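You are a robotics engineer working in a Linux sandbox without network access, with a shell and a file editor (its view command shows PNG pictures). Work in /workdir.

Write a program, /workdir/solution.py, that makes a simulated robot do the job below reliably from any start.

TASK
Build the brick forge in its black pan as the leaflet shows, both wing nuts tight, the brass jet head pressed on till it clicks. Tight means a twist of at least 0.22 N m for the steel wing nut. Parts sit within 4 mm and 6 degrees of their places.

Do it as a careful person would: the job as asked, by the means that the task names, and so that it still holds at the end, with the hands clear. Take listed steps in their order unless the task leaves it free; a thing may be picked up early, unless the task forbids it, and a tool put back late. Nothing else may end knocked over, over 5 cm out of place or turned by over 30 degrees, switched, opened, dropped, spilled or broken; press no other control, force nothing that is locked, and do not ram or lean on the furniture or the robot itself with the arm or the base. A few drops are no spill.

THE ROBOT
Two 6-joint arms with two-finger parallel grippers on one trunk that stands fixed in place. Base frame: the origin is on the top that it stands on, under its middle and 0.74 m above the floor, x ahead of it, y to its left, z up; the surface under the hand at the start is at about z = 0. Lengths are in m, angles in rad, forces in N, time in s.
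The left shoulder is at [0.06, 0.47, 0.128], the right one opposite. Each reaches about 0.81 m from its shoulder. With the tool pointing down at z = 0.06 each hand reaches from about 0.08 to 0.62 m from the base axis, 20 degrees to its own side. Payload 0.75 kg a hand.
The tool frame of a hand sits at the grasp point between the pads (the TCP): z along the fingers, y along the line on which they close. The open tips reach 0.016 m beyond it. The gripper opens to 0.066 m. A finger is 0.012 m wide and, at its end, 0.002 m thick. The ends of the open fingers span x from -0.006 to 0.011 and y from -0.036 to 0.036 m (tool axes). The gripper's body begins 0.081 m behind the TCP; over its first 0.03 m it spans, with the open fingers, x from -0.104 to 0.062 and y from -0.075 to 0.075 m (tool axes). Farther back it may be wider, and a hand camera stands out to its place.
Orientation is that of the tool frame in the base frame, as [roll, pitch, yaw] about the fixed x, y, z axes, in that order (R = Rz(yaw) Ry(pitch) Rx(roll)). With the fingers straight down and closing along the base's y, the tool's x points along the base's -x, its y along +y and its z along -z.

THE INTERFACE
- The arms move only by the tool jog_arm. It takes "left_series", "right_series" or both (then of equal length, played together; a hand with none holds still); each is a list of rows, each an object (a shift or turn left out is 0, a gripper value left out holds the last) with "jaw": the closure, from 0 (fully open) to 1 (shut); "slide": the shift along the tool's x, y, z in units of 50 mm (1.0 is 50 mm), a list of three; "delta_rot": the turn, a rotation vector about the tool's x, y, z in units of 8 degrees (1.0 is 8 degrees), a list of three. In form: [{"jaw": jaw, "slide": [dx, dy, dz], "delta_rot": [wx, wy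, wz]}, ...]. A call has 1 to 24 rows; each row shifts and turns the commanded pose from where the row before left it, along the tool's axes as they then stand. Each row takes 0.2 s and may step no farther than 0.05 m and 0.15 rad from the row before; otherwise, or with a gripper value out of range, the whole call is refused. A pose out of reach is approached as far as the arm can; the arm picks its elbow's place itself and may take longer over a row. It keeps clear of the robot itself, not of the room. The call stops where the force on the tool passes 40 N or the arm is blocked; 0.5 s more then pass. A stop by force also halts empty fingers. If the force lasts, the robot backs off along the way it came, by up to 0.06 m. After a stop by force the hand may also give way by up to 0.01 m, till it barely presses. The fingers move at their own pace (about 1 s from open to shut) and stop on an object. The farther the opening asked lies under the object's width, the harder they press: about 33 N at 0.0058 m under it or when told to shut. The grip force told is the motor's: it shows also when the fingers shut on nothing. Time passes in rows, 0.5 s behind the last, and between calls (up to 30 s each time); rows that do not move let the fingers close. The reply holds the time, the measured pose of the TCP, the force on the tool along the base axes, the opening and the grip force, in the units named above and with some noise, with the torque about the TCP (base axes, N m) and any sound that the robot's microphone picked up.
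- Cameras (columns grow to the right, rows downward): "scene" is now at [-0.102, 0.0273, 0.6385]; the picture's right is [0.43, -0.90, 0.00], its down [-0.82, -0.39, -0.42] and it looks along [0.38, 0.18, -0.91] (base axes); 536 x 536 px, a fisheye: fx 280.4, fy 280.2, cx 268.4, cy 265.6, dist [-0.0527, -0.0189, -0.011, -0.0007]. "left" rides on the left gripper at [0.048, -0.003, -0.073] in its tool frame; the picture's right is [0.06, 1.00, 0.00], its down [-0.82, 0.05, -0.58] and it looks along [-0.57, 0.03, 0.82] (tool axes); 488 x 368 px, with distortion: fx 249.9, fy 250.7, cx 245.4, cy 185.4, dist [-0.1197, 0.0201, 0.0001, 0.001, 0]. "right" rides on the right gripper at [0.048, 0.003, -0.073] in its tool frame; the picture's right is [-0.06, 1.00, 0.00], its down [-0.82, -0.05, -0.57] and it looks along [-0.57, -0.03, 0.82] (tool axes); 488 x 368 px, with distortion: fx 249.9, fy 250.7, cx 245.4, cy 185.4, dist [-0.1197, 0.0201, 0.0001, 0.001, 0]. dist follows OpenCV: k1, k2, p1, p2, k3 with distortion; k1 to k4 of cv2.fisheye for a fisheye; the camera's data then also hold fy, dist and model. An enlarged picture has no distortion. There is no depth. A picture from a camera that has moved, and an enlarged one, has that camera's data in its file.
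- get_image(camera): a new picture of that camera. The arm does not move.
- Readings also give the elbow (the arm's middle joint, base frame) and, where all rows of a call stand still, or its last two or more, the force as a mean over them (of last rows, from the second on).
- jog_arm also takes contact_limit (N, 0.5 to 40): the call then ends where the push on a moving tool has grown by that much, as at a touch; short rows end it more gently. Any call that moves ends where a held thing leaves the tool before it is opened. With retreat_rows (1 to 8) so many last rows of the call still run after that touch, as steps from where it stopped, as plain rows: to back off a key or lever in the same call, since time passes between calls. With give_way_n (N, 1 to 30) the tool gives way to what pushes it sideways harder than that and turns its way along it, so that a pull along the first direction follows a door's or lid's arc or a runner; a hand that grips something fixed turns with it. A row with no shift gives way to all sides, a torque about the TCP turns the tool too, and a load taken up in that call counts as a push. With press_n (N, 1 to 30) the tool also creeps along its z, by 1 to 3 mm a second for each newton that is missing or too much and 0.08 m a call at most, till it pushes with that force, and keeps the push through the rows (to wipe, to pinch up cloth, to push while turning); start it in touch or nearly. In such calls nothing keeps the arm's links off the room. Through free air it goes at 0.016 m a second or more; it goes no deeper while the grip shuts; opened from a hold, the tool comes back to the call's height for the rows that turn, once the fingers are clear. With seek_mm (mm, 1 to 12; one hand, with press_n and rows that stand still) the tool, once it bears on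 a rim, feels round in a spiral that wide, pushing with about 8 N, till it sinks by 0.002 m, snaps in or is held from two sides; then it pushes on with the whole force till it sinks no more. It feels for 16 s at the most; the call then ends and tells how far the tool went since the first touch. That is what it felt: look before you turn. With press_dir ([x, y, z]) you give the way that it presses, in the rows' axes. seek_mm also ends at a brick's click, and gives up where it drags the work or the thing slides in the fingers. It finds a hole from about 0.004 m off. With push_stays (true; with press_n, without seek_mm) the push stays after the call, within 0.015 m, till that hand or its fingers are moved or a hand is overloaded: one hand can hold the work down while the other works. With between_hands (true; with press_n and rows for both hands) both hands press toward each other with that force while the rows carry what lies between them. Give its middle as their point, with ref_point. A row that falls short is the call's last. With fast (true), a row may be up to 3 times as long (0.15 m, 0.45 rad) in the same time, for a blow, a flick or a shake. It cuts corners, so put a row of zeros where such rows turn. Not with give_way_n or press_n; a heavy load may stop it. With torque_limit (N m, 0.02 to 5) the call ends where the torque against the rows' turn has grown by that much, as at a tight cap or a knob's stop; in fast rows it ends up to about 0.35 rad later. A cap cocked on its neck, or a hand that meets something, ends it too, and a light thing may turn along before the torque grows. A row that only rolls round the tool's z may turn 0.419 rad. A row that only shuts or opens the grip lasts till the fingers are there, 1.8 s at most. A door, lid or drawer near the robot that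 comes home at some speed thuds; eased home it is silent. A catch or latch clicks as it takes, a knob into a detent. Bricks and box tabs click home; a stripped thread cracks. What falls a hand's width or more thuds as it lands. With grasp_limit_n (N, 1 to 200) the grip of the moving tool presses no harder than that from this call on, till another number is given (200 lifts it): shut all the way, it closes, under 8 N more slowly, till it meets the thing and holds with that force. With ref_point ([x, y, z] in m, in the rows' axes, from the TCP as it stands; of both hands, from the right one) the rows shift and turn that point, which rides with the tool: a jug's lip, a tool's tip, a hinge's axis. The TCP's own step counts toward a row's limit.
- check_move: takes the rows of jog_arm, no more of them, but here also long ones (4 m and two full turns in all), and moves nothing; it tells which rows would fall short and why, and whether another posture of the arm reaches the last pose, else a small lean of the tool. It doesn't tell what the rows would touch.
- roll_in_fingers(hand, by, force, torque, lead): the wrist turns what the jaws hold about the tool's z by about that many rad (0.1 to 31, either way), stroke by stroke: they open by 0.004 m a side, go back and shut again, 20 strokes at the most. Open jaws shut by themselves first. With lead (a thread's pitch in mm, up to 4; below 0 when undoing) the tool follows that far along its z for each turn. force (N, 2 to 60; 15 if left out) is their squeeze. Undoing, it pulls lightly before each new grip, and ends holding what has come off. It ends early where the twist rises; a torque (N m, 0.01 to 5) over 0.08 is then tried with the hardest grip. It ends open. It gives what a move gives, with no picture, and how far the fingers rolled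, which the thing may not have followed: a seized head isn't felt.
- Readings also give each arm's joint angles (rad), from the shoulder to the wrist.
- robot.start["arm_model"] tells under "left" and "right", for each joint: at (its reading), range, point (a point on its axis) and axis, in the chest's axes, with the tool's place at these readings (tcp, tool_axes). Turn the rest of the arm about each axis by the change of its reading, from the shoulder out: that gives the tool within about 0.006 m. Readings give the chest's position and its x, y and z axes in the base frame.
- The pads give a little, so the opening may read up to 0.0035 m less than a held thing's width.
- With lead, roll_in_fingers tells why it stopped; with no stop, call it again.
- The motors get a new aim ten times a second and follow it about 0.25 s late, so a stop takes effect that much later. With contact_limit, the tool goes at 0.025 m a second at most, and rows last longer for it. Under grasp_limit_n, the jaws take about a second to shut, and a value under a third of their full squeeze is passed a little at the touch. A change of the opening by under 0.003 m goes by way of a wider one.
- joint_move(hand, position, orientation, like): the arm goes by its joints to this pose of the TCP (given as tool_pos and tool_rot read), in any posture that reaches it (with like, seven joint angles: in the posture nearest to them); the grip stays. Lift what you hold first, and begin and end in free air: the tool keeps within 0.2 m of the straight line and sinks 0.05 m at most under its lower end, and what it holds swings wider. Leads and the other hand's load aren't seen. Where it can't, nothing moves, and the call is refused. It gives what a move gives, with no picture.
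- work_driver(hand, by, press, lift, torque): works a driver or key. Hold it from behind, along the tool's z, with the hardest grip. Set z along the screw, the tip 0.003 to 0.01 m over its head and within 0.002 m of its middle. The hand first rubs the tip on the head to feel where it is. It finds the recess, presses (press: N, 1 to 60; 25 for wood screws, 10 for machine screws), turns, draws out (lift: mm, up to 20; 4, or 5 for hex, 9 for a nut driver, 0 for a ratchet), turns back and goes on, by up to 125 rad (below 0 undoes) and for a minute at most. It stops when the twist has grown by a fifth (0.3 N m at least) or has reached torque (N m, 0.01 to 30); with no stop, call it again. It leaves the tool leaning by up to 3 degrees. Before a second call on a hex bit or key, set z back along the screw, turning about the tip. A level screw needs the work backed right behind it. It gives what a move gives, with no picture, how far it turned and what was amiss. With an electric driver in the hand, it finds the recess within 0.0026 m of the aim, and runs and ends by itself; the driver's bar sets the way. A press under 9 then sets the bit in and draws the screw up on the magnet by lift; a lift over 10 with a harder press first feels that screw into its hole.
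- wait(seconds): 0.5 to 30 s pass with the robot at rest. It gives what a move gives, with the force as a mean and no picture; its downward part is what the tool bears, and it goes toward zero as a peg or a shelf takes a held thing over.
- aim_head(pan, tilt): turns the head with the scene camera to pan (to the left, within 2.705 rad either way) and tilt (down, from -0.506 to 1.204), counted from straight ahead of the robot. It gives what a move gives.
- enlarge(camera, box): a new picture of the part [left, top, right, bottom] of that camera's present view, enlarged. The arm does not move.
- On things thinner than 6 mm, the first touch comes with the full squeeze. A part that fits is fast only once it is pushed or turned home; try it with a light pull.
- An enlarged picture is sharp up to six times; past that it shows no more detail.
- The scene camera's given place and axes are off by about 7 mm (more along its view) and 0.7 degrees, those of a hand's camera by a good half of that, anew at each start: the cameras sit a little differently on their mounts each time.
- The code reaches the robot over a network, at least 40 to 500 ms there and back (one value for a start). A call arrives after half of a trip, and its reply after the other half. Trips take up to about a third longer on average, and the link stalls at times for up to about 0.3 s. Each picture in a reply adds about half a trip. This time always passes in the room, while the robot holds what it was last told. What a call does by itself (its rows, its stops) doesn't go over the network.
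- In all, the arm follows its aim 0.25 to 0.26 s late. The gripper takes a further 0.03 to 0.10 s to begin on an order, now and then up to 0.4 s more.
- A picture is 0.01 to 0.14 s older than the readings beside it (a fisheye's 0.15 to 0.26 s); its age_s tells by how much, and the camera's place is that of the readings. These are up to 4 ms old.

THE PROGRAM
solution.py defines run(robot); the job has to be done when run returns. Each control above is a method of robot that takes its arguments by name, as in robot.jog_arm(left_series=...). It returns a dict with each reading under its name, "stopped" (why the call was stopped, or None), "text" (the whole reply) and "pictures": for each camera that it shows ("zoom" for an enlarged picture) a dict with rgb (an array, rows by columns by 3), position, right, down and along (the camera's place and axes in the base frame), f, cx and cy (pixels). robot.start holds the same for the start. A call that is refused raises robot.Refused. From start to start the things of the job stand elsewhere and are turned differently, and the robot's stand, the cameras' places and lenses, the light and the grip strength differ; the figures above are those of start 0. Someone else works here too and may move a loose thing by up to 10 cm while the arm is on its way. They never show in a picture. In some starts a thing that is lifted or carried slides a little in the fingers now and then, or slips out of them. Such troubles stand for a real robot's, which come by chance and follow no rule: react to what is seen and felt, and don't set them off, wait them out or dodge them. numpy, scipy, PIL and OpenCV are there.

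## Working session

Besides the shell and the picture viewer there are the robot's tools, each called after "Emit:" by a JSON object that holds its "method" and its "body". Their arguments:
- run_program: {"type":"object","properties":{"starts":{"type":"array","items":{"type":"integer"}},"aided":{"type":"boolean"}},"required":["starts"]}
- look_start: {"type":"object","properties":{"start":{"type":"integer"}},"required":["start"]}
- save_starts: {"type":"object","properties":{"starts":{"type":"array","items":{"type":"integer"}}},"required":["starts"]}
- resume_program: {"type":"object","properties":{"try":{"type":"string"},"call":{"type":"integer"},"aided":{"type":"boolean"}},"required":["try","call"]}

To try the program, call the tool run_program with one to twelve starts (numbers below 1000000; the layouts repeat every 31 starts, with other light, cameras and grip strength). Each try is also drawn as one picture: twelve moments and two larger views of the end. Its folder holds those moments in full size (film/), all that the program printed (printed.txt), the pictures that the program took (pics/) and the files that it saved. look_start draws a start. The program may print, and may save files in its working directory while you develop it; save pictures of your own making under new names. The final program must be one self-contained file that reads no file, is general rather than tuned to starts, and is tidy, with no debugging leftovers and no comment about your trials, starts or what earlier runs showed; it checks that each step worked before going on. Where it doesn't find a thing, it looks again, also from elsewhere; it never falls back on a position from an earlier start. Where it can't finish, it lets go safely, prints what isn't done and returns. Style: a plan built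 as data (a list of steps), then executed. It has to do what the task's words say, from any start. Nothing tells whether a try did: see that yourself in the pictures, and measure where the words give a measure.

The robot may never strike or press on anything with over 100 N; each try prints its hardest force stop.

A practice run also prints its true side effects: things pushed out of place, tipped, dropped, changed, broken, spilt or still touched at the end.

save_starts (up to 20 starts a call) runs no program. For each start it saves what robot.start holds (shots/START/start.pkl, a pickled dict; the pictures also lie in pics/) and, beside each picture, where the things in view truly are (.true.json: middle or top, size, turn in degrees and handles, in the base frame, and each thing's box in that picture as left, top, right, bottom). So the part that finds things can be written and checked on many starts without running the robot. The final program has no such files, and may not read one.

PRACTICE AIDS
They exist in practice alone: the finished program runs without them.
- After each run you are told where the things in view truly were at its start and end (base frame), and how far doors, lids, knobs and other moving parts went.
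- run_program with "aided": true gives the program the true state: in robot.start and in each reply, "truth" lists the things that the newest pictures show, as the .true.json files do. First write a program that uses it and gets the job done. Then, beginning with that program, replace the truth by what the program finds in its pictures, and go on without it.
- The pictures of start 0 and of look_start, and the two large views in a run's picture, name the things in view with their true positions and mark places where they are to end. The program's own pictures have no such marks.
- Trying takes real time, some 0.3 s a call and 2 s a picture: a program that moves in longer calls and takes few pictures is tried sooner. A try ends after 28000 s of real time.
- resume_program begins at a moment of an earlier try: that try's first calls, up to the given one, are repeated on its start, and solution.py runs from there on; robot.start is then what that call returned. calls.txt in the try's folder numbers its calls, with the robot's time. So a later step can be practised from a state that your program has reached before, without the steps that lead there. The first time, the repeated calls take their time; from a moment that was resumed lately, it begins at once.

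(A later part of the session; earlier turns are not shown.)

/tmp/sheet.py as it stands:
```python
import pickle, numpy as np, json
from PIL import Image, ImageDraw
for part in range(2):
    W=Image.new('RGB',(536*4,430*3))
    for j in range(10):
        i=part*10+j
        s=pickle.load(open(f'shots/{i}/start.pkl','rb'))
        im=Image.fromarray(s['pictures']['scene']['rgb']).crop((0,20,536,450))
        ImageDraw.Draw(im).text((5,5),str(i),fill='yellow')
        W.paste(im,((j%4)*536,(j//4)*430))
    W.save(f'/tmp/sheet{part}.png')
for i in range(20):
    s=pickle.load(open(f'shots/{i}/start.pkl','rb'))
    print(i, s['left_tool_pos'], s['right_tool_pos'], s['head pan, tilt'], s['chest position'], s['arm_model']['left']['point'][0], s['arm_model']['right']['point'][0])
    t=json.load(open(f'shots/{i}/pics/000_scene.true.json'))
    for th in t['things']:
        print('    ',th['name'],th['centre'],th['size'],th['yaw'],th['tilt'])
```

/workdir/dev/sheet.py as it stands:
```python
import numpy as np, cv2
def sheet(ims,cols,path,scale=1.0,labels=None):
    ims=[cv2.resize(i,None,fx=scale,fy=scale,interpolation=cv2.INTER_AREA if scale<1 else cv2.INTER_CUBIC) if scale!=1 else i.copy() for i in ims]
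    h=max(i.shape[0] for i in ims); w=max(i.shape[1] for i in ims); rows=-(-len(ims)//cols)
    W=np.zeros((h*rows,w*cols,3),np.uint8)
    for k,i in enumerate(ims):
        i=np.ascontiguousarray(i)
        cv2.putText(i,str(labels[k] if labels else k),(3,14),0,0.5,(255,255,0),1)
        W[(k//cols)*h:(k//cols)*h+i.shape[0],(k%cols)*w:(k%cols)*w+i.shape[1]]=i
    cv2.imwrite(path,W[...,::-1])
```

```bash
cd /workdir; cat dev/vis0.py; cat dev/ba0.py
```

```text
import numpy as np, cv2
from scipy.spatial import ConvexHull
from scipy.spatial.transform import Rotation as Rot
from kin0 import rv, pose
def inv(T):
    return pose(T[:3,:3].T,-T[:3,:3].T@T[:3,3])
def app(T,P): return np.asarray(P)@T[:3,:3].T+T[:3,3]
COL=dict(wood=(190,135,80),orange=(228,140,62),white=(215,200,172),black=(56,49,46),steel=(150,148,150),brass=(190,135,25),iron=(78,60,50),robot=(28,26,24))
def feat(rgb):
    l=np.log(np.asarray(rgb,np.float32)+12)
    return np.stack([l.mean(-1),1.5*(l[...,0]-l[...,2]),2.0*(l[...,0]-l[...,1])],-1)
class Solid:
    def __init__(s,pts,col,w=1.0,name='',rnd=0):
        s.rnd=rnd; s.raw=pts=np.asarray(pts,float); s.vi=[]; h=ConvexHull(pts); s.col=col; s.w=w; s.name=name; s.pts=pts[h.vertices]
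        eq=h.equations; s.planes=eq[np.unique(np.round(eq,5)+0.0,axis=0,return_index=True)[1]]
        E=[]
        for i,nb in enumerate(h.neighbors):
            for k,j in enumerate(nb):
                if j>i and eq[i,:3]@eq[j,:3]<0.9999:
                    a,b=np.delete(h.simplices[i],k); E.append([pts[a],pts[b],eq[i,:3],eq[j,:3]]); s.vi.append((a,b))
        s.edges=np.array(E); s.mid=(pts.max(0)+pts.min(0))/2; s.rad=np.linalg.norm(pts-s.mid,axis=1).max()
    def hit(s,o,D):
        t=np.full(len(D),np.inf); c=s.mid-o
        k=np.flatnonzero(c@c-(D@c)**2<s.rad**2)
        if len(k):
            den=D[k]@s.planes[:,:3].T; den[den==0]=1e-12; tt=-(s.planes[:,:3]@o+s.planes[:,3])/den
            a=np.where(den<0,tt,0).max(1); b=np.where(den>0,tt,np.inf).min(1)
            t[k]=np.where((a<b)&(a>0),a,np.inf)
        return t
def box(x,y,z,col,w=1.0,name='',rnd=0):
    return Solid([(a,b,c) for a in x for b in y for c in z],col,w,name,rnd)
def lathe(prof,col,at=(0,0),n=32,w=1.0,name='',ph=0):
    a=np.arange(n)*2*np.pi/n+ph
    return Solid([(at[0]+r*np.cos(t),at[1]+r*np.sin(t),z) for r,z in prof for t in a],col,w,name)
class Cam:
    def __init__(s,p,T=None):
        s.rgb=p['rgb']; s.f=p['f']; s.c=np.array([p['cx'],p['cy']])
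        R=Rot.from_matrix(np.array([p['right'],p['down'],p['along']]).T).as_matrix(); s.T0=pose(R,p['position']); s.T=s.T0.copy() if T is None else T
        s.valid=None
        if 'dist' in p:
            K=np.array([[p['f'],0,p['cx']],[0,p['fy'],p['cy']],[0,0,1]]); s.f=p['f']*1.5; h,w=s.rgb.shape[:2]; W,H=int(w*1.62),int(h*1.6); s.c=np.array([W/2,H/2])
            K2=np.array([[s.f,0,s.c[0]],[0,s.f,s.c[1]],[0,0,1]])
            m=cv2.initUndistortRectifyMap(K,p['dist'],None,K2,(W,H),cv2.CV_32FC1)
            s.rgb=cv2.remap(s.rgb,*m,cv2.INTER_CUBIC,borderMode=cv2.BORDER_REPLICATE)
        s.img=s.rgb.astype(np.float32); s.F=feat(s.rgb)
    def px(s,P):
        Q=app(inv(s.T),P); return Q[...,:2]/np.maximum(Q[...,2:],1e-3)*s.f+s.c
    def rays(s,uv):
        d=np.c_[(np.asarray(uv,float).reshape(-1,2)-s.c)/s.f]; d=np.c_[d,np.ones(len(d))]@s.T[:3,:3].T
        return d/np.linalg.norm(d,axis=1)[:,None]
    def onz(s,uv,z):
        d=s.rays(uv); return s.T[:3,3]+d*((z-s.T[2,3])/d[:,2])[:,None]
def cast(cam,D,scene):
    # scene: list of (T, solids); returns depth, solid
    o=cam.T[:3,3]; t=np.full(len(D),np.inf); who=np.full(len(D),None,object)
    for T,solids in scene:
        ob=app(inv(T),o); Db=D@T[:3,:3]
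        for so in solids:
            h=so.hit(ob,Db); k=h<t; t[k]=h[k]; who[k]=so
    return t,who
def samples(cam,T,solids,scene,step=6,side=2.0):
    o=app(inv(T),cam.T[:3,3]); out=[]
    for si,so in enumerate(solids):
        if so.w<=0: continue
        a,b,n1,n2=so.edges.transpose(1,0,2); v=o-a; f1=(n1*v).sum(1)>0; f2=(n2*v).sum(1)>0
        keep=(f1^f2)|(f1&f2&((n1*n2).sum(1)<0.8))
        ei=np.flatnonzero(keep); a,b=a[keep],b[keep]
        L=np.linalg.norm(cam.px(app(T,a))-cam.px(app(T,b)),axis=1).clip(0,1500)
        cum=np.r_[0,np.cumsum(L)]; u=np.arange(step/2,cum[-1],step); k=np.searchsorted(cum,u)-1; fr=(u-cum[k])/L[k]
        n1,n2,v,sil=n1[keep],n2[keep],v[keep],(f1^f2)[keep]
        m=np.cross(b-a,v); m/=np.linalg.norm(m,axis=1)[:,None]; m*=np.sign(((n1+n2)*m).sum(1))[:,None]
        sh=np.where(sil[:,None],m,(n1+n2)*0.7071)-(n1+n2)
        out.append(np.c_[a[k]+fr[:,None]*(b-a)[k],(b-a)[k]/np.linalg.norm(b-a,axis=1)[k,None],np.full(len(k),si),ei[k],fr,sh[k],np.full(len(k),so.rnd)])
    out=np.vstack(out); p=out[:,:3]; P=app(T,p); uv=cam.px(P); h,w=cam.rgb.shape[:2]
    ok=(uv[:,0]>6)&(uv[:,0]<w-7)&(uv[:,1]>6)&(uv[:,1]<h-7)&((P-cam.T[:3,3])@cam.T[:3,2]>0.02)
    out,p,P,uv=out[ok],p[ok],P[ok],uv[ok]
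    tg=cam.px(app(T,p+1e-4*out[:,3:6]))-uv; tg/=np.linalg.norm(tg,axis=1)[:,None]+1e-12; n=tg[:,::-1]*[1,-1]
    N=len(p); d=np.linalg.norm(P-cam.T[:3,3],axis=1)
    t,who=cast(cam,cam.rays(np.vstack([uv,uv-side*n,uv+side*n])),scene)
    wa,wb=who[N:2*N],who[2*N:]
    ok=(t[:N]>d-5e-4)&np.array([a is not None and b is not None and a.w>=0 and b.w>=0 and (a is solids[int(i)] or b is solids[int(i)]) for a,b,i in zip(wa,wb,out[:,6])],bool)
    dc=np.array([feat(COL[b.col])-feat(COL[a.col]) for a,b in zip(wa[ok],wb[ok])]).reshape(-1,3)
    p=p+out[:,9:12]*out[:,12:13]; uv=cam.px(app(T,p))
    return dict(sh=out[ok,9:12],p=p[ok],uv=uv[ok],n=n[ok],dc=dc,si=out[ok,6].astype(int),ei=out[ok,7].astype(int),fr=out[ok,8],w=np.array([solids[int(i)].w for i in out[ok,6]]))
def profile(img,uv,n,R,st=0.5):
    s=np.arange(-R,R+1e-6,st); tg=n[:,::-1]*[-1,1]; acc=0
    for k in (-2,0,2):
        m=(uv[:,None]+k*tg[:,None]+s[None,:,None]*n[:,None]).astype(np.float32)
        acc=acc+cv2.remap(img,m[...,0],m[...,1],cv2.INTER_LINEAR,borderMode=cv2.BORDER_REPLICATE)
    return acc/3
def match(cam,S,R,sig=None):
    if len(S['p'])==0: S['off']=S['q']=np.zeros(0); return S
    pr=profile(cam.img,S['uv'],S['n'],R+2); F=feat(pr)
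    g=F[:,8:]-F[:,:-8]; s=np.arange(-R,R+1e-6,0.5)
    m=np.linalg.norm(S['dc'],axis=1); u=S['dc']/np.maximum(m,1e-6)[:,None]
    sc=np.where(m[:,None]>0,np.einsum('nkc,nc->nk',g,u),np.linalg.norm(g,axis=2))
    sig=sig or R*0.7
    k=np.argmax(sc*np.exp(-0.5*(s/sig)**2),1); N=np.arange(len(k)); q=sc[N,k]
    # sub-pixel: gradient of picture values along the colour step
    a=pr[N,k+8]-pr[N,k]; a/=np.linalg.norm(a,axis=1)[:,None]+1e-6
    gl=np.einsum('nkc,nc->nk',pr[:,4:]-pr[:,:-4],a)[:,2:-2]
    win=np.abs(np.arange(len(s))[None]-k[:,None])<=4
    k2=np.argmax(np.where(win,gl,-1e9),1).clip(1,len(s)-2); y0,y1,y2=gl[N,k2-1],gl[N,k2],gl[N,k2+1]
    pk=(y1>=y0)&(y1>=y2)
    S['off']=s[k2]+0.25*np.where(pk,(y0-y2)/np.minimum(y0-2*y1+y2,-1e-6),0); S['q']=np.where(pk,np.clip((q-0.04)/0.2,0,1),0)
    return S
def jac(cam,P,n):
    # d(pixel along n)/d(world twist [v,w] of the point, about the origin)
    R=cam.T[:3,:3]; Q=(P-cam.T[:3,3])@R
    g=np.c_[n,-(n*Q[:,:2]).sum(1)/Q[:,2]]*(cam.f/Q[:,2])[:,None]; g=g@R.T
    return np.c_[g,np.cross(P,g)]
def twist(x): return pose(rv(x[3:]),x[:3])
def overlay(cam,scene,sc=2,which=None,step=4):
    im=cv2.resize(cam.rgb,None,fx=sc,fy=sc,interpolation=cv2.INTER_CUBIC)
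    for T,so in (which or scene):
        if not any(s.w>0 for s in so): continue
        S=samples(cam,T,so,scene,step=step,side=1.0)
        for u in S['uv']:
            x,y=np.round((u+0.5)*sc-0.5).astype(int); im[y:y+1+(sc>2),x:x+1+(sc>2)]=(0,255,255)
    return im
TABLE=[box((-0.15,0.72),(-0.62,0.62),(-0.03,0),'wood',0)]

def gradients(cam,sig):
    F=cv2.GaussianBlur(cam.F,(0,0),sig); k=2.5*np.hypot(sig,1.0)/8
    return np.concatenate([cv2.Sobel(F,-1,1,0)*k,cv2.Sobel(F,-1,0,1)*k],-1)
def coarse(cam,P,n,dc,C,rng=np.random.default_rng(0)):
    """search world twist x~N(0,C) of points P that puts them on edges"""
    uv=cam.px(P); L=np.linalg.cholesky(C+1e-14*np.eye(6))
    Ju=jac(cam,P,np.tile([1.,0],(len(P),1)))@L; Jv=jac(cam,P,np.tile([0,1.],(len(P),1)))@L
    spread=np.sqrt(np.percentile((Ju**2+Jv**2).sum(1),80))
    m=np.linalg.norm(dc,axis=1); u=(dc/np.maximum(m,1e-6)[:,None]).astype(np.float32); mu=np.zeros(6); A=np.eye(6); h,w=cam.rgb.shape[:2]
    sig=np.clip(spread/4,1.5,8)
    for it in range(9):
        G=gradients(cam,sig)
        z=mu+rng.standard_normal((1200 if it<2 else 400,6))@A.T; z[0]=mu
        x=(uv[:,0]+z@Ju.T).astype(np.float32); y=(uv[:,1]+z@Jv.T).astype(np.float32)
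        gx=cv2.remap(np.ascontiguousarray(G[...,:3]),x,y,cv2.INTER_LINEAR); gy=cv2.remap(np.ascontiguousarray(G[...,3:]),x,y,cv2.INTER_LINEAR)
        g=gx*n[None,:,0,None].astype(np.float32)+gy*n[None,:,1,None].astype(np.float32)
        e=np.where(m>0,(g*u).sum(-1)/np.maximum(m,0.3),0)
        sc=np.clip(e,-0.2,1.0).mean(1)-0.004*(z**2).sum(1)
        el=z[np.argsort(-sc)[:24]]; mu=el[:8].mean(0); A=np.linalg.cholesky((el-mu).T@(el-mu)/len(el)*1.2+0.1*A@A.T+1e-6*np.eye(6))
        sig=max(1.5,sig*0.75)
    return L@mu,sc.max()
def adj(T):
    R=T[:3,:3]; p=T[:3,3]; K=np.array([[0,-p[2],p[1]],[p[2],0,-p[0]],[-p[1],p[0],0]])
    return np.block([[R,K@R],[np.zeros((3,3)),R]])
import sys; sys.path.insert(0,'/workdir/dev')
from vis0 import *
from kin0 import *
from sheet import *
import pickle
P0=dict(px0=-.1375,px1=.098,py=.105,pz=.02,pt=.003,rody=.09,rodz=.148,rodr=.004,tabx0=-.118,tabx1=.067,tabw=.012,taby=.129,tabz=.003,bolty=.1175,
  hexr=.0075,hexz=.005,rimy=.0675,rimx1=.099,rimx0=-.0985,rimz=.032,frz=.028,rimt=.0015,riby=.029,ribx1=.06,ribz=.026,doory=.0395,doorx=-.132,doorz=.03,
  rnd=.0015,rndo=.0015,sx=.0915,sy=.063,sz=.025,stx=.016,sty=.103,stz=.028,colr=.0145,colz=.061,stx0=0.,rnds=.0005)
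def shapes(p):
    g=type('g',(),p); t=g.rimt; z=g.pz
    pan=[box((g.px0,g.px1),(-g.py,g.py),(z-g.pt,z),'black',1,'plate')]
    for s in (-1,1):
        pan+=[lathe([(g.rodr,z),(g.rodr,g.rodz)],'steel',(0,s*g.rody),16,1,'rod'),lathe([(g.hexr,z),(g.hexr,z+g.hexz)],'steel',(0,s*g.rody),6,0.5,'hex',np.pi/2),
          box((g.rimx0-t,g.rimx1+t),(s*g.rimy-t,s*g.rimy+t),(z,g.rimz),'black',.3,'rim'),box((g.rimx0,g.ribx1),(s*g.riby-t,s*g.riby+t),(z,g.ribz),'black',.3,'rib'),
          box((g.doorx,g.rimx0),(s*g.doory-t,s*g.doory+t),(z,g.doorz),'black',.3,'dside')]
        for x in (g.tabx0,g.tabx1):
            pan+=[box((x-g.tabw,x+g.tabw),(s*.08,s*g.taby),(0,g.tabz),'black',1,'tab'),lathe([(g.hexr,g.tabz),(g.hexr,g.tabz+g.hexz)],'steel',(x,s*g.bolty),6,0.5,'bolt',0)]
    pan+=[box((g.rimx1-t,g.rimx1+t),(-g.rimy,g.rimy),(z,g.rimz),'black',.3,'back'),box((g.rimx0-t,g.rimx0+t),(-g.rimy,g.rimy),(z,g.frz),'black',.3,'front'),box((g.doorx-t,g.doorx+t),(-g.doory,g.doory),(z,g.doorz),'black',.3,'dfront')]
    def br(x,y,zz,c): return [box((-x/2,x/2),(-y/2,y/2),(0,zz),c,1,'brick',g.rnd if c=='white' else g.rndo)]
    roof=[box((-g.sy,g.sy),(-g.sx,g.sx),(0,g.sz),'white',1,'slab',g.rnds),box((-g.sty,g.sty),(g.stx0-g.stx,g.stx0+g.stx),(g.sz,g.stz),'iron',1,'strap'),lathe([(g.colr,g.stz),(g.colr,g.colz)],'iron',(0,g.stx0),32,1,'collar')]
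    return [pan,br(.052,.15,.025,'orange'),br(.126,.032,.085,'white'),br(.032,.15,.085,'white'),br(.032,.15,.085,'white'),br(.07,.032,.055,'orange'),roof]
def planar(x,y,yaw): return pose(rv([0,0,np.radians(yaw)]),[x,y,0])
def cut(S,k): return {a:b[k] for a,b in S.items()}
def sam(c,T,so,sc,step):
    S=samples(c,T,so,sc,step=step)
    if c.valid is not None:
        u=np.round(S['uv']).astype(int); S=cut(S,c.valid[u[:,1],u[:,0]])
    return S
if __name__=='__main__':
    log=pickle.load(open('/workdir/runs/005_start0/log.pkl','rb')); truth=log[0]['r']['truth']
    Ts=[planar(.3945,-.0015,0)]+[planar(*t['centre'][:2],t['yaw']) for t in truth[:6]]
    sh=shapes(P0); sc=list(zip(Ts,sh))+[(np.eye(4),TABLE)]
    out={}; ims=[]
    for side in ('left','right'):
        idx=[i for i,l in enumerate(log) if l['tag']=='pic' and side in l['r']['pictures']]
        cams=[Cam(log[i]['r']['pictures'][side]) for i in idx]
        m=np.max([c.rgb.max(-1) for c in cams],0)<95; m=cv2.morphologyEx(m.astype(np.uint8),cv2.MORPH_CLOSE,np.ones((25,25))); valid=cv2.dilate(m,np.ones((15,15)))==0
        for i,c in zip(idx,cams):
            c.valid=valid; Tt,q=read(log[i-1]['r'],side)
            for sp,sr in ((.006,.045),(.003,.01)):
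                SS=[(T,sam(c,T,so,sc,12)) for T,so in sc[:-1]]
                P=np.vstack([app(T,S['p']) for T,S in SS]); n=np.vstack([S['n'] for T,S in SS]); dc=np.vstack([S['dc'] for T,S in SS]); k=np.linalg.norm(dc,axis=1)>0
                A=adj(pose(p=c.T[:3,3])); C=A@np.diag([sp**2]*3+[sr**2]*3)@A.T
                x,s=coarse(c,P[k],n[k],dc[k],C); c.T=inv(twist(x))@c.T
            for R in (6,4,3):
                H=np.linalg.inv(C); b=np.zeros(6); rs=[]
                for T,so in sc[:-1]:
                    S=match(c,sam(c,T,so,sc,8),R)
                    Jm=-jac(c,app(T,S['p']),S['n']); w=S['w']*S['q']/(1+(S['off']/(R/3))**2)
                    H+=Jm.T@(w[:,None]*Jm); b+=Jm.T@(w*S['off']); rs+=list(S['off'][S['q']>.5])
                c.T=twist(np.linalg.solve(H,b))@c.T
            out[i]=(side,c.T,valid); D=inv(c.T0)@c.T
            print(i,side,round(s,2),len(rs),round(np.median(np.abs(rs)),2),np.round((c.T[:3,3]-c.T0[:3,3])*1e3,1),np.round(np.degrees(Rot.from_matrix(c.T[:3,:3]@c.T0[:3,:3].T).as_rotvec()),2))
            if i in (18,33,54,81): ims.append(overlay(c,sc,1,step=3))
    sheet(ims,2,'/tmp/a.png'); pickle.dump((out,Ts),open('/tmp/cams.pkl','wb'))
```

View /workdir/start0/pics/000_scene.png

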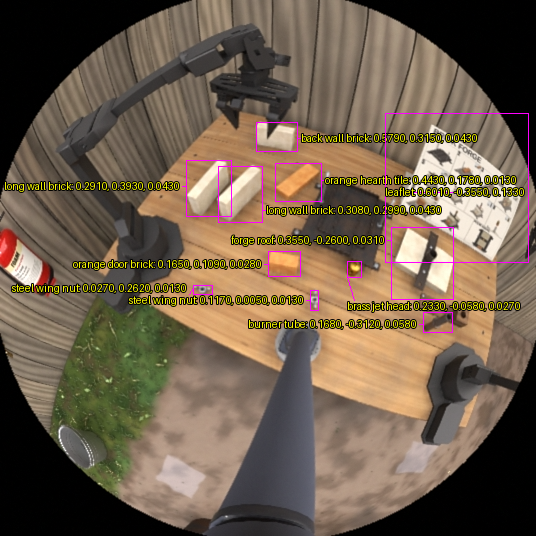

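```bash
cd /workdir; cat dev/ba1.py; cat dev/kfit.py; cat dev/sheet.py dev/grid.py dev/g2.py; python3 -c "
import pickle;d=pickle.load(open('/tmp/ba1.pkl','rb'));print(type(d),len(d));print({k:round(v*1e3,1) for k,v in d[0].items()} if isinstance(d[0],dict) else d[0])"; ls runs/006_start0/pics | head -80; cat solution.py
```

```text
from ba0 import *
import os
log=pickle.load(open('/workdir/runs/005_start0/log.pkl','rb')); truth=log[0]['r']['truth']
out,Ts=pickle.load(open('/tmp/cams.pkl','rb')); P=dict(P0); P['pz']=.022; P['rimz']=.034; P['frz']=.03; P['ribz']=.028; P['doorz']=.032
views=[]; fs=np.zeros(3); bias=np.zeros(3)
Tsc=pickle.load(open('/tmp/sceneT.pkl','rb'))
if os.path.exists('/tmp/ba1.pkl'): out,Ts,P,Tsc,fs,bias=pickle.load(open('/tmp/ba1.pkl','rb'))
views.append(('scene',0,[Cam(log[i]['r']['pictures']['zoom'],Tsc) for i in range(3,11)]))
for i,(side,T,valid) in out.items():
    c=Cam(log[i]['r']['pictures'][side],T); c.valid=valid; z=Cam(log[i+1]['r']['pictures']['zoom'],T)
    yy,xx=np.mgrid[:z.rgb.shape[0],:z.rgb.shape[1]]; z.valid=cv2.remap(valid.astype(np.uint8),((xx-z.c[0])/z.f*c.f+c.c[0]).astype('f4'),((yy-z.c[1])/z.f*c.f+c.c[1]).astype('f4'),0)>0
    views.append((i,1+(side=='right'),[c,z]))
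for v in views:
    for c in v[2]: c.f0=c.f; c.f=c.f0*(1+fs[v[1]])
keys=list(P); nv=len(views); nb=len(Ts); n=6*nv+3*nb+len(keys)+6; ob=6*nv; ok_=ob+3*nb; of=ok_+len(keys)
fixed={'sx','sy','sz','sty','colz','rimt','pt'}
for R in eval(sys.argv[1]):
    sh=shapes(P); sc=list(zip(Ts,sh))+[(np.eye(4),TABLE)]
    dsh={k:shapes({**P,k:P[k]+1e-4}) for k in keys}
    DV=[[np.stack([(dsh[k][b][s].raw-so.raw)/1e-4 for k in keys],-1) for s,so in enumerate(sh[b])] for b in range(nb)]
    DR=[[np.array([(dsh[k][b][s].rnd-so.rnd)/1e-4 for k in keys]) for s,so in enumerate(sh[b])] for b in range(nb)]
    H=np.zeros((n,n)); g=np.zeros(n); rs=[[],[],[]]
    for vi,(tag,ci,cs) in enumerate(views):
        for c in cs:
            for b,(T,so) in enumerate(sc[:-1]):
                S=match(c,sam(c,T,so,sc,8),R)
                if len(S['p'])==0: continue
                Pw=app(T,S['p']); Jm=jac(c,Pw,S['n']); Jf=np.zeros((len(Pw),n))
                Jf[:,6*vi:6*vi+6]=-Jm@adj(pose(p=c.T[:3,3])); Jf[:,ob+3*b:ob+3*b+3]=(Jm@adj(pose(p=T[:3,3])))[:,[0,1,5]]
                gb=Jm[:,:3]@T[:3,:3]
                for j in range(len(Pw)):
                    a_,b_=so[S['si'][j]].vi[S['ei'][j]]; D=DV[b][S['si'][j]]
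                    Jf[j,ok_:of]=gb[j]@(D[a_]*(1-S['fr'][j])+D[b_]*S['fr'][j])+gb[j]@S['sh'][j]*DR[b][S['si'][j]]
                Jf[:,of+ci]=((S['uv']-c.c)*S['n']).sum(1)
                Jf[:,of+3+ci]=np.sign(S['dc'][:,0])*np.minimum(np.abs(S['dc'][:,0]),1)
                off=S['off']-Jf[:,of+3+ci]*bias[ci]
                w=S['w']*S['q']/(1+(off/(R/4))**2)*np.where(np.abs(S['dc']).sum(1)>0,1,0.3)
                H+=Jf.T@(w[:,None]*Jf); g+=Jf.T@(w*off); rs[ci]+=list(off[(S['q']>.5)&(S['w']==1)&(np.abs(S['dc']).sum(1)>0)])
    pr=np.r_[np.full(6*nv,1/.02**2),np.full(3*nb,1/.01**2),[1/(1e-7 if k in fixed else .003)**2 for k in keys],np.full(3,1/.02**2),np.ones(3)]
    for b in range(1,nb):
        t=truth[b-1]; W=np.array([1/.0003**2]*2+[1/.005**2]); yaw=np.arctan2(Ts[b][1,0],Ts[b][0,0])
        e=np.r_[np.array(t['centre'][:2])-Ts[b][:2,3],(np.radians(t['yaw'])-yaw+np.pi)%(2*np.pi)-np.pi]; pr[ob+3*b:ob+3*b+3]=W; g[ob+3*b:ob+3*b+3]+=W*e
    x=np.linalg.solve(H+np.diag(pr),g)
    fs+=x[of:of+3]; bias+=x[of+3:]
    for vi,(tag,ci,cs) in enumerate(views):
        for c in cs: d=x[6*vi:6*vi+6]; c.T=pose(rv(d[3:])@c.T[:3,:3],c.T[:3,3]+d[:3]); c.f=c.f0*(1+fs[ci])
    for b in range(nb): d=x[ob+3*b:ob+3*b+3]; Ts[b]=pose(rv([0,0,d[2]])@Ts[b][:3,:3],Ts[b][:3,3]+[d[0],d[1],0])
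    for j,k in enumerate(keys): P[k]+=x[ok_+j]
    print(R,[round(np.median(np.abs(r)),3) for r in rs],fs.round(4),bias.round(2),flush=True)
print({k:round(float(v)*1e3,2) for k,v in P.items()})
for T in Ts: print(T[:2,3].round(4),np.degrees(np.arctan2(T[1,0],T[0,0])).round(2))
c=views[0][2][0]; print((inv(c.T0)@c.T)[:3,3],np.degrees(Rot.from_matrix((inv(c.T0)@c.T)[:3,:3]).as_rotvec()))
for tag,ci,cs in views[1:]: out[tag]=(out[tag][0],cs[0].T,out[tag][2])
pickle.dump((out,Ts,P,c.T,fs,bias),open('/tmp/ba1.pkl','wb'))
sc=list(zip(Ts,shapes(P)))+[(np.eye(4),TABLE)]
V={v[0]:v[2] for v in views}
sheet([overlay(V['scene'][1],sc,2,step=5),overlay(V[18][1],sc,2,step=5)],2,'/tmp/a.png')
from ba0 import *
from scipy.optimize import least_squares
np.set_printoptions(linewidth=200,suppress=True,precision=2)
log=pickle.load(open('/workdir/runs/005_start0/log.pkl','rb'))
out,Ts,P,Tsc,fs,bias=pickle.load(open('/tmp/ba1.pkl','rb'))
def grav(K,q):
    T,Jm,Pj,A=K.fk(q,True)
    ms=[(0.8,(Pj[1]+Pj[2])/2+.3*(Pj[2]-Pj[1])/2,1),(0.35,(Pj[2]+Pj[3])/2,2),(0.4,(Pj[3]+Pj[4])/2,3),(0.15,(Pj[4]+Pj[5])/2,4),(0.6,T[:3,3]-0.09*T[:3,2],5)]
    return np.array([sum(A[j]@np.cross(c-Pj[j],[0,0,-9.81*m]) for m,c,l in ms if l>=j) for j in range(6)])
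for side in ('left','right'):
    K=Kin(log[0]['r'],side); D=[]
    for i,(s,T,_) in out.items():
        if s!=side: continue
        Tt,q=read(log[i-1]['r'],side); q=K.ik(Tt,q); qc=K.ik(log[i-1]['T'],q); c=Cam(log[i+1]['r']['pictures']['zoom'])
        D.append((i,q,qc,c.T0,T,inv(Tt)@c.T0,grav(K,q)))
    M=D[0][5].copy(); M[:3,3]=np.mean([d[5][:3,3] for d in D],0); M[:3,:3]=Rot.from_matrix([d[5][:3,:3] for d in D]).mean().as_matrix()
    D=[(d[0],K.ik(d[3]@inv(M),d[1]))+d[2:] for d in D]
    print(side,M[:3,3]*1e3,np.std([d[5][:3,3] for d in D],0)*1e3)
    for name,use in (('offs',(0,0,0)),('flex',(1,0,0)),('flex+gsign',(1,1,0)),('all',(1,1,1))):
        def res(x,raw=False):
            R=[]
            for i,q,qc,T0,T,_,g in D:
                pass
                qt=q+x[:6]+use[0]*x[12:18]*g+use[1]*x[18:24]*np.tanh(g/0.02)+use[2]*x[24:30]*np.tanh((qc-q-np.array([0,-.02,-.008,0,0,0]))/.002)
                F=K.fk(qt)@M@twist(x[6:12]); R.append(np.r_[(T[:3,3]-F[:3,3])*1e3,np.degrees(Rot.from_matrix(T[:3,:3]@F[:3,:3].T).as_rotvec())])
            R=np.array(R)
            if raw: return R
            return np.r_[(R/[.5,.5,.5,.15,.15,.15]).ravel(),x/np.r_[[.05]*6,[.004]*3,[.007]*3,[.05]*6,[.02]*12]]
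        x=np.zeros(30)
        for it in range(4):
            r0=res(x); Jm=np.array([(res(x+1e-5*e)-r0)/1e-5 for e in np.eye(30)]).T; w=1/np.sqrt(1+(r0/3)**2) if it else np.ones(len(r0)); w[-30:]=1
            x=x-np.linalg.lstsq(Jm*w[:,None],r0*w,rcond=None)[0]
        R=res(x,True)
        print(name,'rms',np.sqrt((R**2).mean(0)),'\n  offs',np.degrees(x[:6]),'mount',x[6:9]*1e3,np.degrees(x[9:12]),'\n  flex',np.degrees(x[12:18]),'gs',np.degrees(x[18:24]),'dir',np.degrees(x[24:]))
        if name=='flex':
            for d,e in zip(D,R): print(d[0],e,d[6],np.degrees(d[1]-d[2]))
import numpy as np, cv2
def sheet(ims,cols,path,scale=1.0,labels=None):
    ims=[cv2.resize(i,None,fx=scale,fy=scale,interpolation=cv2.INTER_AREA if scale<1 else cv2.INTER_CUBIC) if scale!=1 else i.copy() for i in ims]
    h=max(i.shape[0] for i in ims); w=max(i.shape[1] for i in ims); rows=-(-len(ims)//cols)
    W=np.zeros((h*rows,w*cols,3),np.uint8)
    for k,i in enumerate(ims):
        i=np.ascontiguousarray(i)
        cv2.putText(i,str(labels[k] if labels else k),(3,14),0,0.5,(255,255,0),1)
        W[(k//cols)*h:(k//cols)*h+i.shape[0],(k%cols)*w:(k%cols)*w+i.shape[1]]=i
    cv2.imwrite(path,W[...,::-1])
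from ba0 import *
def plane_view(c,T,ax,ur,vr,res=0.00025,g=0.01):
    u=np.arange(ur[0],ur[1],res); v=np.arange(vr[1],vr[0],-res); U,V=np.meshgrid(u,v)
    P=ax[0]+U[...,None]*ax[1]+V[...,None]*ax[2]; m=c.px(app(T,P)).astype('f4')
    im=cv2.remap(c.rgb,m[...,0],m[...,1],cv2.INTER_CUBIC); im=(255*(im/255.)**0.7).astype(np.uint8); o=im.copy()
    for a in np.arange(np.ceil(ur[0]/g)*g,ur[1],g):
        x=int(round((a-ur[0])/res)); cv2.line(o,(x,0),(x,len(v)),(0,255,255),1); cv2.putText(im,'%d'%round(a*1e3),(x+1,len(v)-3),0,0.4,(255,255,0),1)
    for a in np.arange(np.ceil(vr[0]/g)*g,vr[1],g):
        y=int(round((vr[1]-a)/res)); cv2.line(o,(0,y),(len(u),y),(0,255,255),1); cv2.putText(im,'%d'%round(a*1e3),(1,y-1),0,0.4,(255,255,0),1)
    return cv2.addWeighted(im,.75,o,.25,0)
X,Y,Z=np.eye(3); O=np.zeros(3)
from grid import *
log=pickle.load(open('/workdir/runs/006_start0/log.pkl','rb'))
out,Ts,P,Tsc,fs,bias=pickle.load(open('/tmp/ba1.pkl','rb'))
CAL={'left':(np.radians([1.23,.12,-.22,-1.88,-.67,-1.47]),np.r_[.00204,-.0026,.0007,np.radians([-.42,-.33,-.21])]),'right':(np.radians([-.2,.62,-.27,-.36,1.13,-1.44]),np.r_[.00207,.00173,.00418,np.radians([.14,.27,.14])])}
def sc(i):
    c=Cam(log[i]['r']['pictures']['zoom'],Tsc); c.f*=1+fs[0]; return c
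def hc(i):
    side=log[i]['side']; K=Kin(log[0]['r'],side); j=max(k for k in range(i) if log[k]['tag']=='move'); Tt,q=read(log[j]['r'],side)
    c=Cam(list(log[i]['r']['pictures'].values())[0]); M=inv(Tt)@c.T0; c.T=K.fk(K.ik(Tt,q)+CAL[side][0])@M@twist(CAL[side][1]); return c
def side_view(c,p,ur,vr,res,g,yaw=None):
    d=np.array([*p,0])-c.T[:3,3]; a=np.arctan2(d[1],d[0])-np.pi/2 if yaw is None else np.radians(yaw)
    return plane_view(c,pose(rv([0,0,a]),[*p,0]),(O,X,Z),ur,vr,res,g)
if __name__=='__main__':
  ims=[side_view(hc(41),(.027,.262),(-.03,.03),(-.015,.045),.0001,.005,-72),
     plane_view(sc(4),planar(.117,.005,21),(.014*Z,X,Y),(-.03,.03),(-.03,.03),.0001,.005),
     side_view(hc(47),(.233,-.058),(-.035,.035),(-.015,.065),.000133,.005),
     side_view(hc(53),(.168,-.312),(-.06,.06),(-.01,.125),.000225,.01),
     side_view(hc(59),(.3865,-.0892),(-.03,.03),(.11,.17),.0001,.005),
     side_view(hc(44),(.165,.109),(-.04,.04),(-.03,.06),.00015,.01,13)]
  sheet(ims,3,'/tmp/a.png')
<class 'tuple'> 6
000_left.json
000_left.png
000_right.json
000_right.png
000_scene.json
000_scene.png
005_scene.json
005_scene.png
006_zoom.json
006_zoom.png
007_zoom.json
007_zoom.png
008_zoom.json
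008_zoom.png
009_zoom.json
009_zoom.png
010_zoom.json
010_zoom.png
014_zoom.json
014_zoom.png
015_zoom.json
015_zoom.png
018_zoom.json
018_zoom.png
019_zoom.json
019_zoom.png
023_zoom.json
023_zoom.png
024_zoom.json
024_zoom.png
028_left.json
028_left.png
029_zoom.json
029_zoom.png
030_zoom.json
030_zoom.png
032_left.json
032_left.png
033_zoom.json
033_zoom.png
034_zoom.json
034_zoom.png
036_left.json
036_left.png
037_zoom.json
037_zoom.png
038_zoom.json
038_zoom.png
041_left.json
041_left.png
042_zoom.json
042_zoom.png
043_zoom.json
043_zoom.png
047_left.json
047_left.png
048_zoom.json
048_zoom.png
054_left.json
054_left.png
055_zoom.json
055_zoom.png
061_left.json
061_left.png
062_zoom.json
062_zoom.png
068_left.json
068_left.png
069_zoom.json
069_zoom.png
077_right.json
077_right.png
078_zoom.json
078_zoom.png
084_right.json
084_right.png
085_zoom.json
085_zoom.png
091_right.json
091_right.png
import sys,time; sys.path.insert(0,'/workdir/dev')
from kin0 import *
def inv(T): return pose(T[:3,:3].T,-T[:3,:3].T@T[:3,3])
def run(robot):
    log=[]; t0=time.time()
    def rec(tag,r,**k):
        log.append(dict(tag=tag,r=r,**k)); return r
    rec('start',robot.start)
    jm(robot,'left',tool([0.2,0.70,0.3],60)); jm(robot,'right',tool([0.2,-0.70,0.3],-60))
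    rec('head',robot.aim_head(pan=0,tilt=1.1))
    rec('pic',robot.get_image(camera='scene'))
    for b in ([70,120,240,290],[183,120,353,290],[296,120,466,290],[110,200,290,380],[246,200,426,380]):
        rec('pic',robot.enlarge(camera='scene',box=b))
    K=Kin(robot.start,'left'); T=tool([0.35,0.03,0.2],0,25)
    r=jm(robot,'left',T); q0=K.ik(T,read(r,'left')[1]); Tc=T
    w=np.radians([.3,1.6,1.0,.4,.6,.6])
    for a in (-2,-2,-1.5,-1,-.5,0,0,.5,0,-.5,-1,-1.5,1,1,1):
        Tn=K.fk(q0+a*w); D=inv(Tc)@Tn; Tc=Tn
        r=robot.jog_arm(left_series=[dict(slide=list(D[:3,3]/.05),delta_rot=list(np.degrees(Rot.from_matrix(D[:3,:3]).as_rotvec())/8))])
        Tm,q=read(r,'left'); q=K.ik(Tm,q)
        print(r['time_s'],a,'q',np.round(np.degrees(q-q0),2),'lag',np.round(np.degrees(q0+a*w-q),2),r['left_contact_force'])
    r=robot.wait(seconds=5); Tm,q=read(r,'left'); q=K.ik(Tm,q); print(r['time_s'],a,'q',np.round(np.degrees(q-q0),2))
    print(t0,time.time())
    pickle.dump(log,open('log.pkl','wb'))Traceback (most recent call last):
  File "<string>", line 2, in <module>
    import pickle;d=pickle.load(open('/tmp/ba1.pkl','rb'));print(type(d),len(d));print({k:round(v*1e3,1) for k,v in d[0].items()} if isinstance(d[0],dict) else d[0])
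                                                                                                ~^~~~
TypeError: can't multiply sequence by non-int of type 'float'
```

```bash
cd /workdir; cat shots/0/pics/000_scene.true.json | head -c 3500; echo; ls runs/007_start32/ runs/007_start32/pics; ls pics
```

```text
{"time_s": 0.0, "things": [{"name": "orange hearth tile", "centre": [0.443, 0.178, 0.013], "size": [0.052, 0.15, 0.025], "yaw": 71.0, "tilt": 0, "foot_top_z": [0.0, 0.025], "box": [275, 163, 321, 201]}, {"name": "back wall brick", "centre": [0.579, 0.315, 0.043], "size": [0.126, 0.032, 0.085], "yaw": -83.0, "tilt": 0, "foot_top_z": [0.0, 0.085], "box": [256, 122, 297, 151]}, {"name": "long wall brick", "centre": [0.308, 0.299, 0.043], "size": [0.032, 0.15, 0.085], "yaw": -101.0, "tilt": 0, "foot_top_z": [0.0, 0.085], "box": [218, 166, 262, 222]}, {"name": "long wall brick", "centre": [0.291, 0.393, 0.043], "size": [0.032, 0.15, 0.085], "yaw": -93.0, "tilt": 0, "foot_top_z": [0.0, 0.085], "box": [186, 160, 231, 216]}, {"name": "orange door brick", "centre": [0.165, 0.109, 0.028], "size": [0.07, 0.032, 0.055], "yaw": 103.0, "tilt": 0, "foot_top_z": [0.0, 0.055], "box": [268, 251, 300, 276]}, {"name": "forge roof", "centre": [0.355, -0.26, 0.031], "size": [0.206, 0.183, 0.061], "yaw": 173.0, "tilt": 0, "foot_top_z": [0.0, 0.061], "box": [391, 227, 453, 299]}, {"name": "burner tube", "centre": [0.168, -0.312, 0.058], "size": [0.029, 0.029, 0.115], "yaw": -127.0, "tilt": 0, "foot_top_z": [0.0, 0.115], "box": [423, 312, 452, 332]}, {"name": "steel wing nut", "centre": [0.117, 0.005, 0.013], "size": [0.047, 0.019, 0.025], "yaw": 21.0, "tilt": 0, "foot_top_z": [0.0, 0.025], "box": [310, 290, 318, 310]}, {"name": "steel wing nut", "centre": [0.027, 0.262, 0.013], "size":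 [0.047, 0.019, 0.025], "yaw": -72.0, "tilt": 0, "foot_top_z": [0.0, 0.025], "box": [193, 285, 212, 294]}, {"name": "brass jet head", "centre": [0.233, -0.058, 0.027], "size": [0.03, 0.03, 0.054], "yaw": -38.0, "tilt": 0, "foot_top_z": [0.0, 0.054], "box": [347, 261, 361, 277]}, {"name": "leaflet", "centre": [0.601, -0.355, 0.133], "size": [0.42, 0.193, 0.265], "yaw": -91.0, "tilt": 0, "foot_top_z": [0.0, 0.265], "box": [385, 113, 528, 262]}]}
runs/007_start32/:
calls.txt
film
film.png
pics
printed.txt
solution.py

runs/007_start32/pics:
000_left.json
000_left.png
000_right.json
000_right.png
000_scene.json
000_scene.png
005_scene.json
005_scene.png
006_zoom.json
006_zoom.png
007_zoom.json
007_zoom.png
008_zoom.json
008_zoom.png
009_zoom.json
009_zoom.png
010_zoom.json
010_zoom.png
```

```bash
cd /workdir; python3 -c "
import pickle;d=pickle.load(open('/tmp/ba1.pkl','rb'));print({k:round(float(v)*1e3,1) for k,v in d[2].items()}, d[4], d[5])"; cp /tmp/ba1.pkl /tmp/cams.pkl /tmp/sceneT.pkl dev/ ; cd dev; python3 -c "
from sheet import *
import glob
fs=sorted(glob.glob('../runs/007_start32/pics/0*_zoom.png'))+['../runs/007_start32/pics/005_scene.png']
sheet([cv2.imread(f)[...,::-1] for f in fs],3,'/tmp/a.png')
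fs=sorted(glob.glob('../runs/006_start0/pics/0*_zoom.png'))
print([f[-12:] for f in fs])
sheet([cv2.imread(f)[...,::-1] for f in fs[12:]],4,'/tmp/b.png',labels=[f[-12:] for f in fs[12:]])
"
```

```text
{'px0': -134.6, 'px1': 97.0, 'py': 103.9, 'pz': 27.7, 'pt': 3.0, 'rody': 89.1, 'rodz': 151.4, 'rodr': 3.8, 'tabx0': -111.3, 'tabx1': 73.8, 'tabw': 12.2, 'taby': 128.1, 'tabz': 2.6, 'bolty': 116.2, 'hexr': 6.9, 'hexz': 5.8, 'rimy': 65.9, 'rimx1': 94.6, 'rimx0': -94.0, 'rimz': 43.0, 'frz': 34.9, 'rimt': 1.5, 'riby': 29.2, 'ribx1': 58.3, 'ribz': 30.8, 'doory': 38.1, 'doorx': -129.9, 'doorz': 36.8, 'rnd': 3.6, 'rndo': 3.8, 'sx': 91.5, 'sy': 63.0, 'sz': 25.0, 'stx': 16.2, 'sty': 103.0, 'stz': 25.5, 'colr': 14.0, 'colz': 61.0, 'stx0': 0.1, 'rnds': 1.3} [ 0.01615556  0.00317232 -0.00018986] [-0.16356606 -0.17890551 -0.15617679]
['006_zoom.png', '007_zoom.png', '008_zoom.png', '009_zoom.png', '010_zoom.png', '014_zoom.png', '015_zoom.png', '018_zoom.png', '019_zoom.png', '023_zoom.png', '024_zoom.png', '029_zoom.png', '030_zoom.png', '033_zoom.png', '034_zoom.png', '037_zoom.png', '038_zoom.png', '042_zoom.png', '043_zoom.png', '048_zoom.png', '055_zoom.png', '062_zoom.png', '069_zoom.png', '078_zoom.png', '085_zoom.png', '092_zoom.png', '099_zoom.png']
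```

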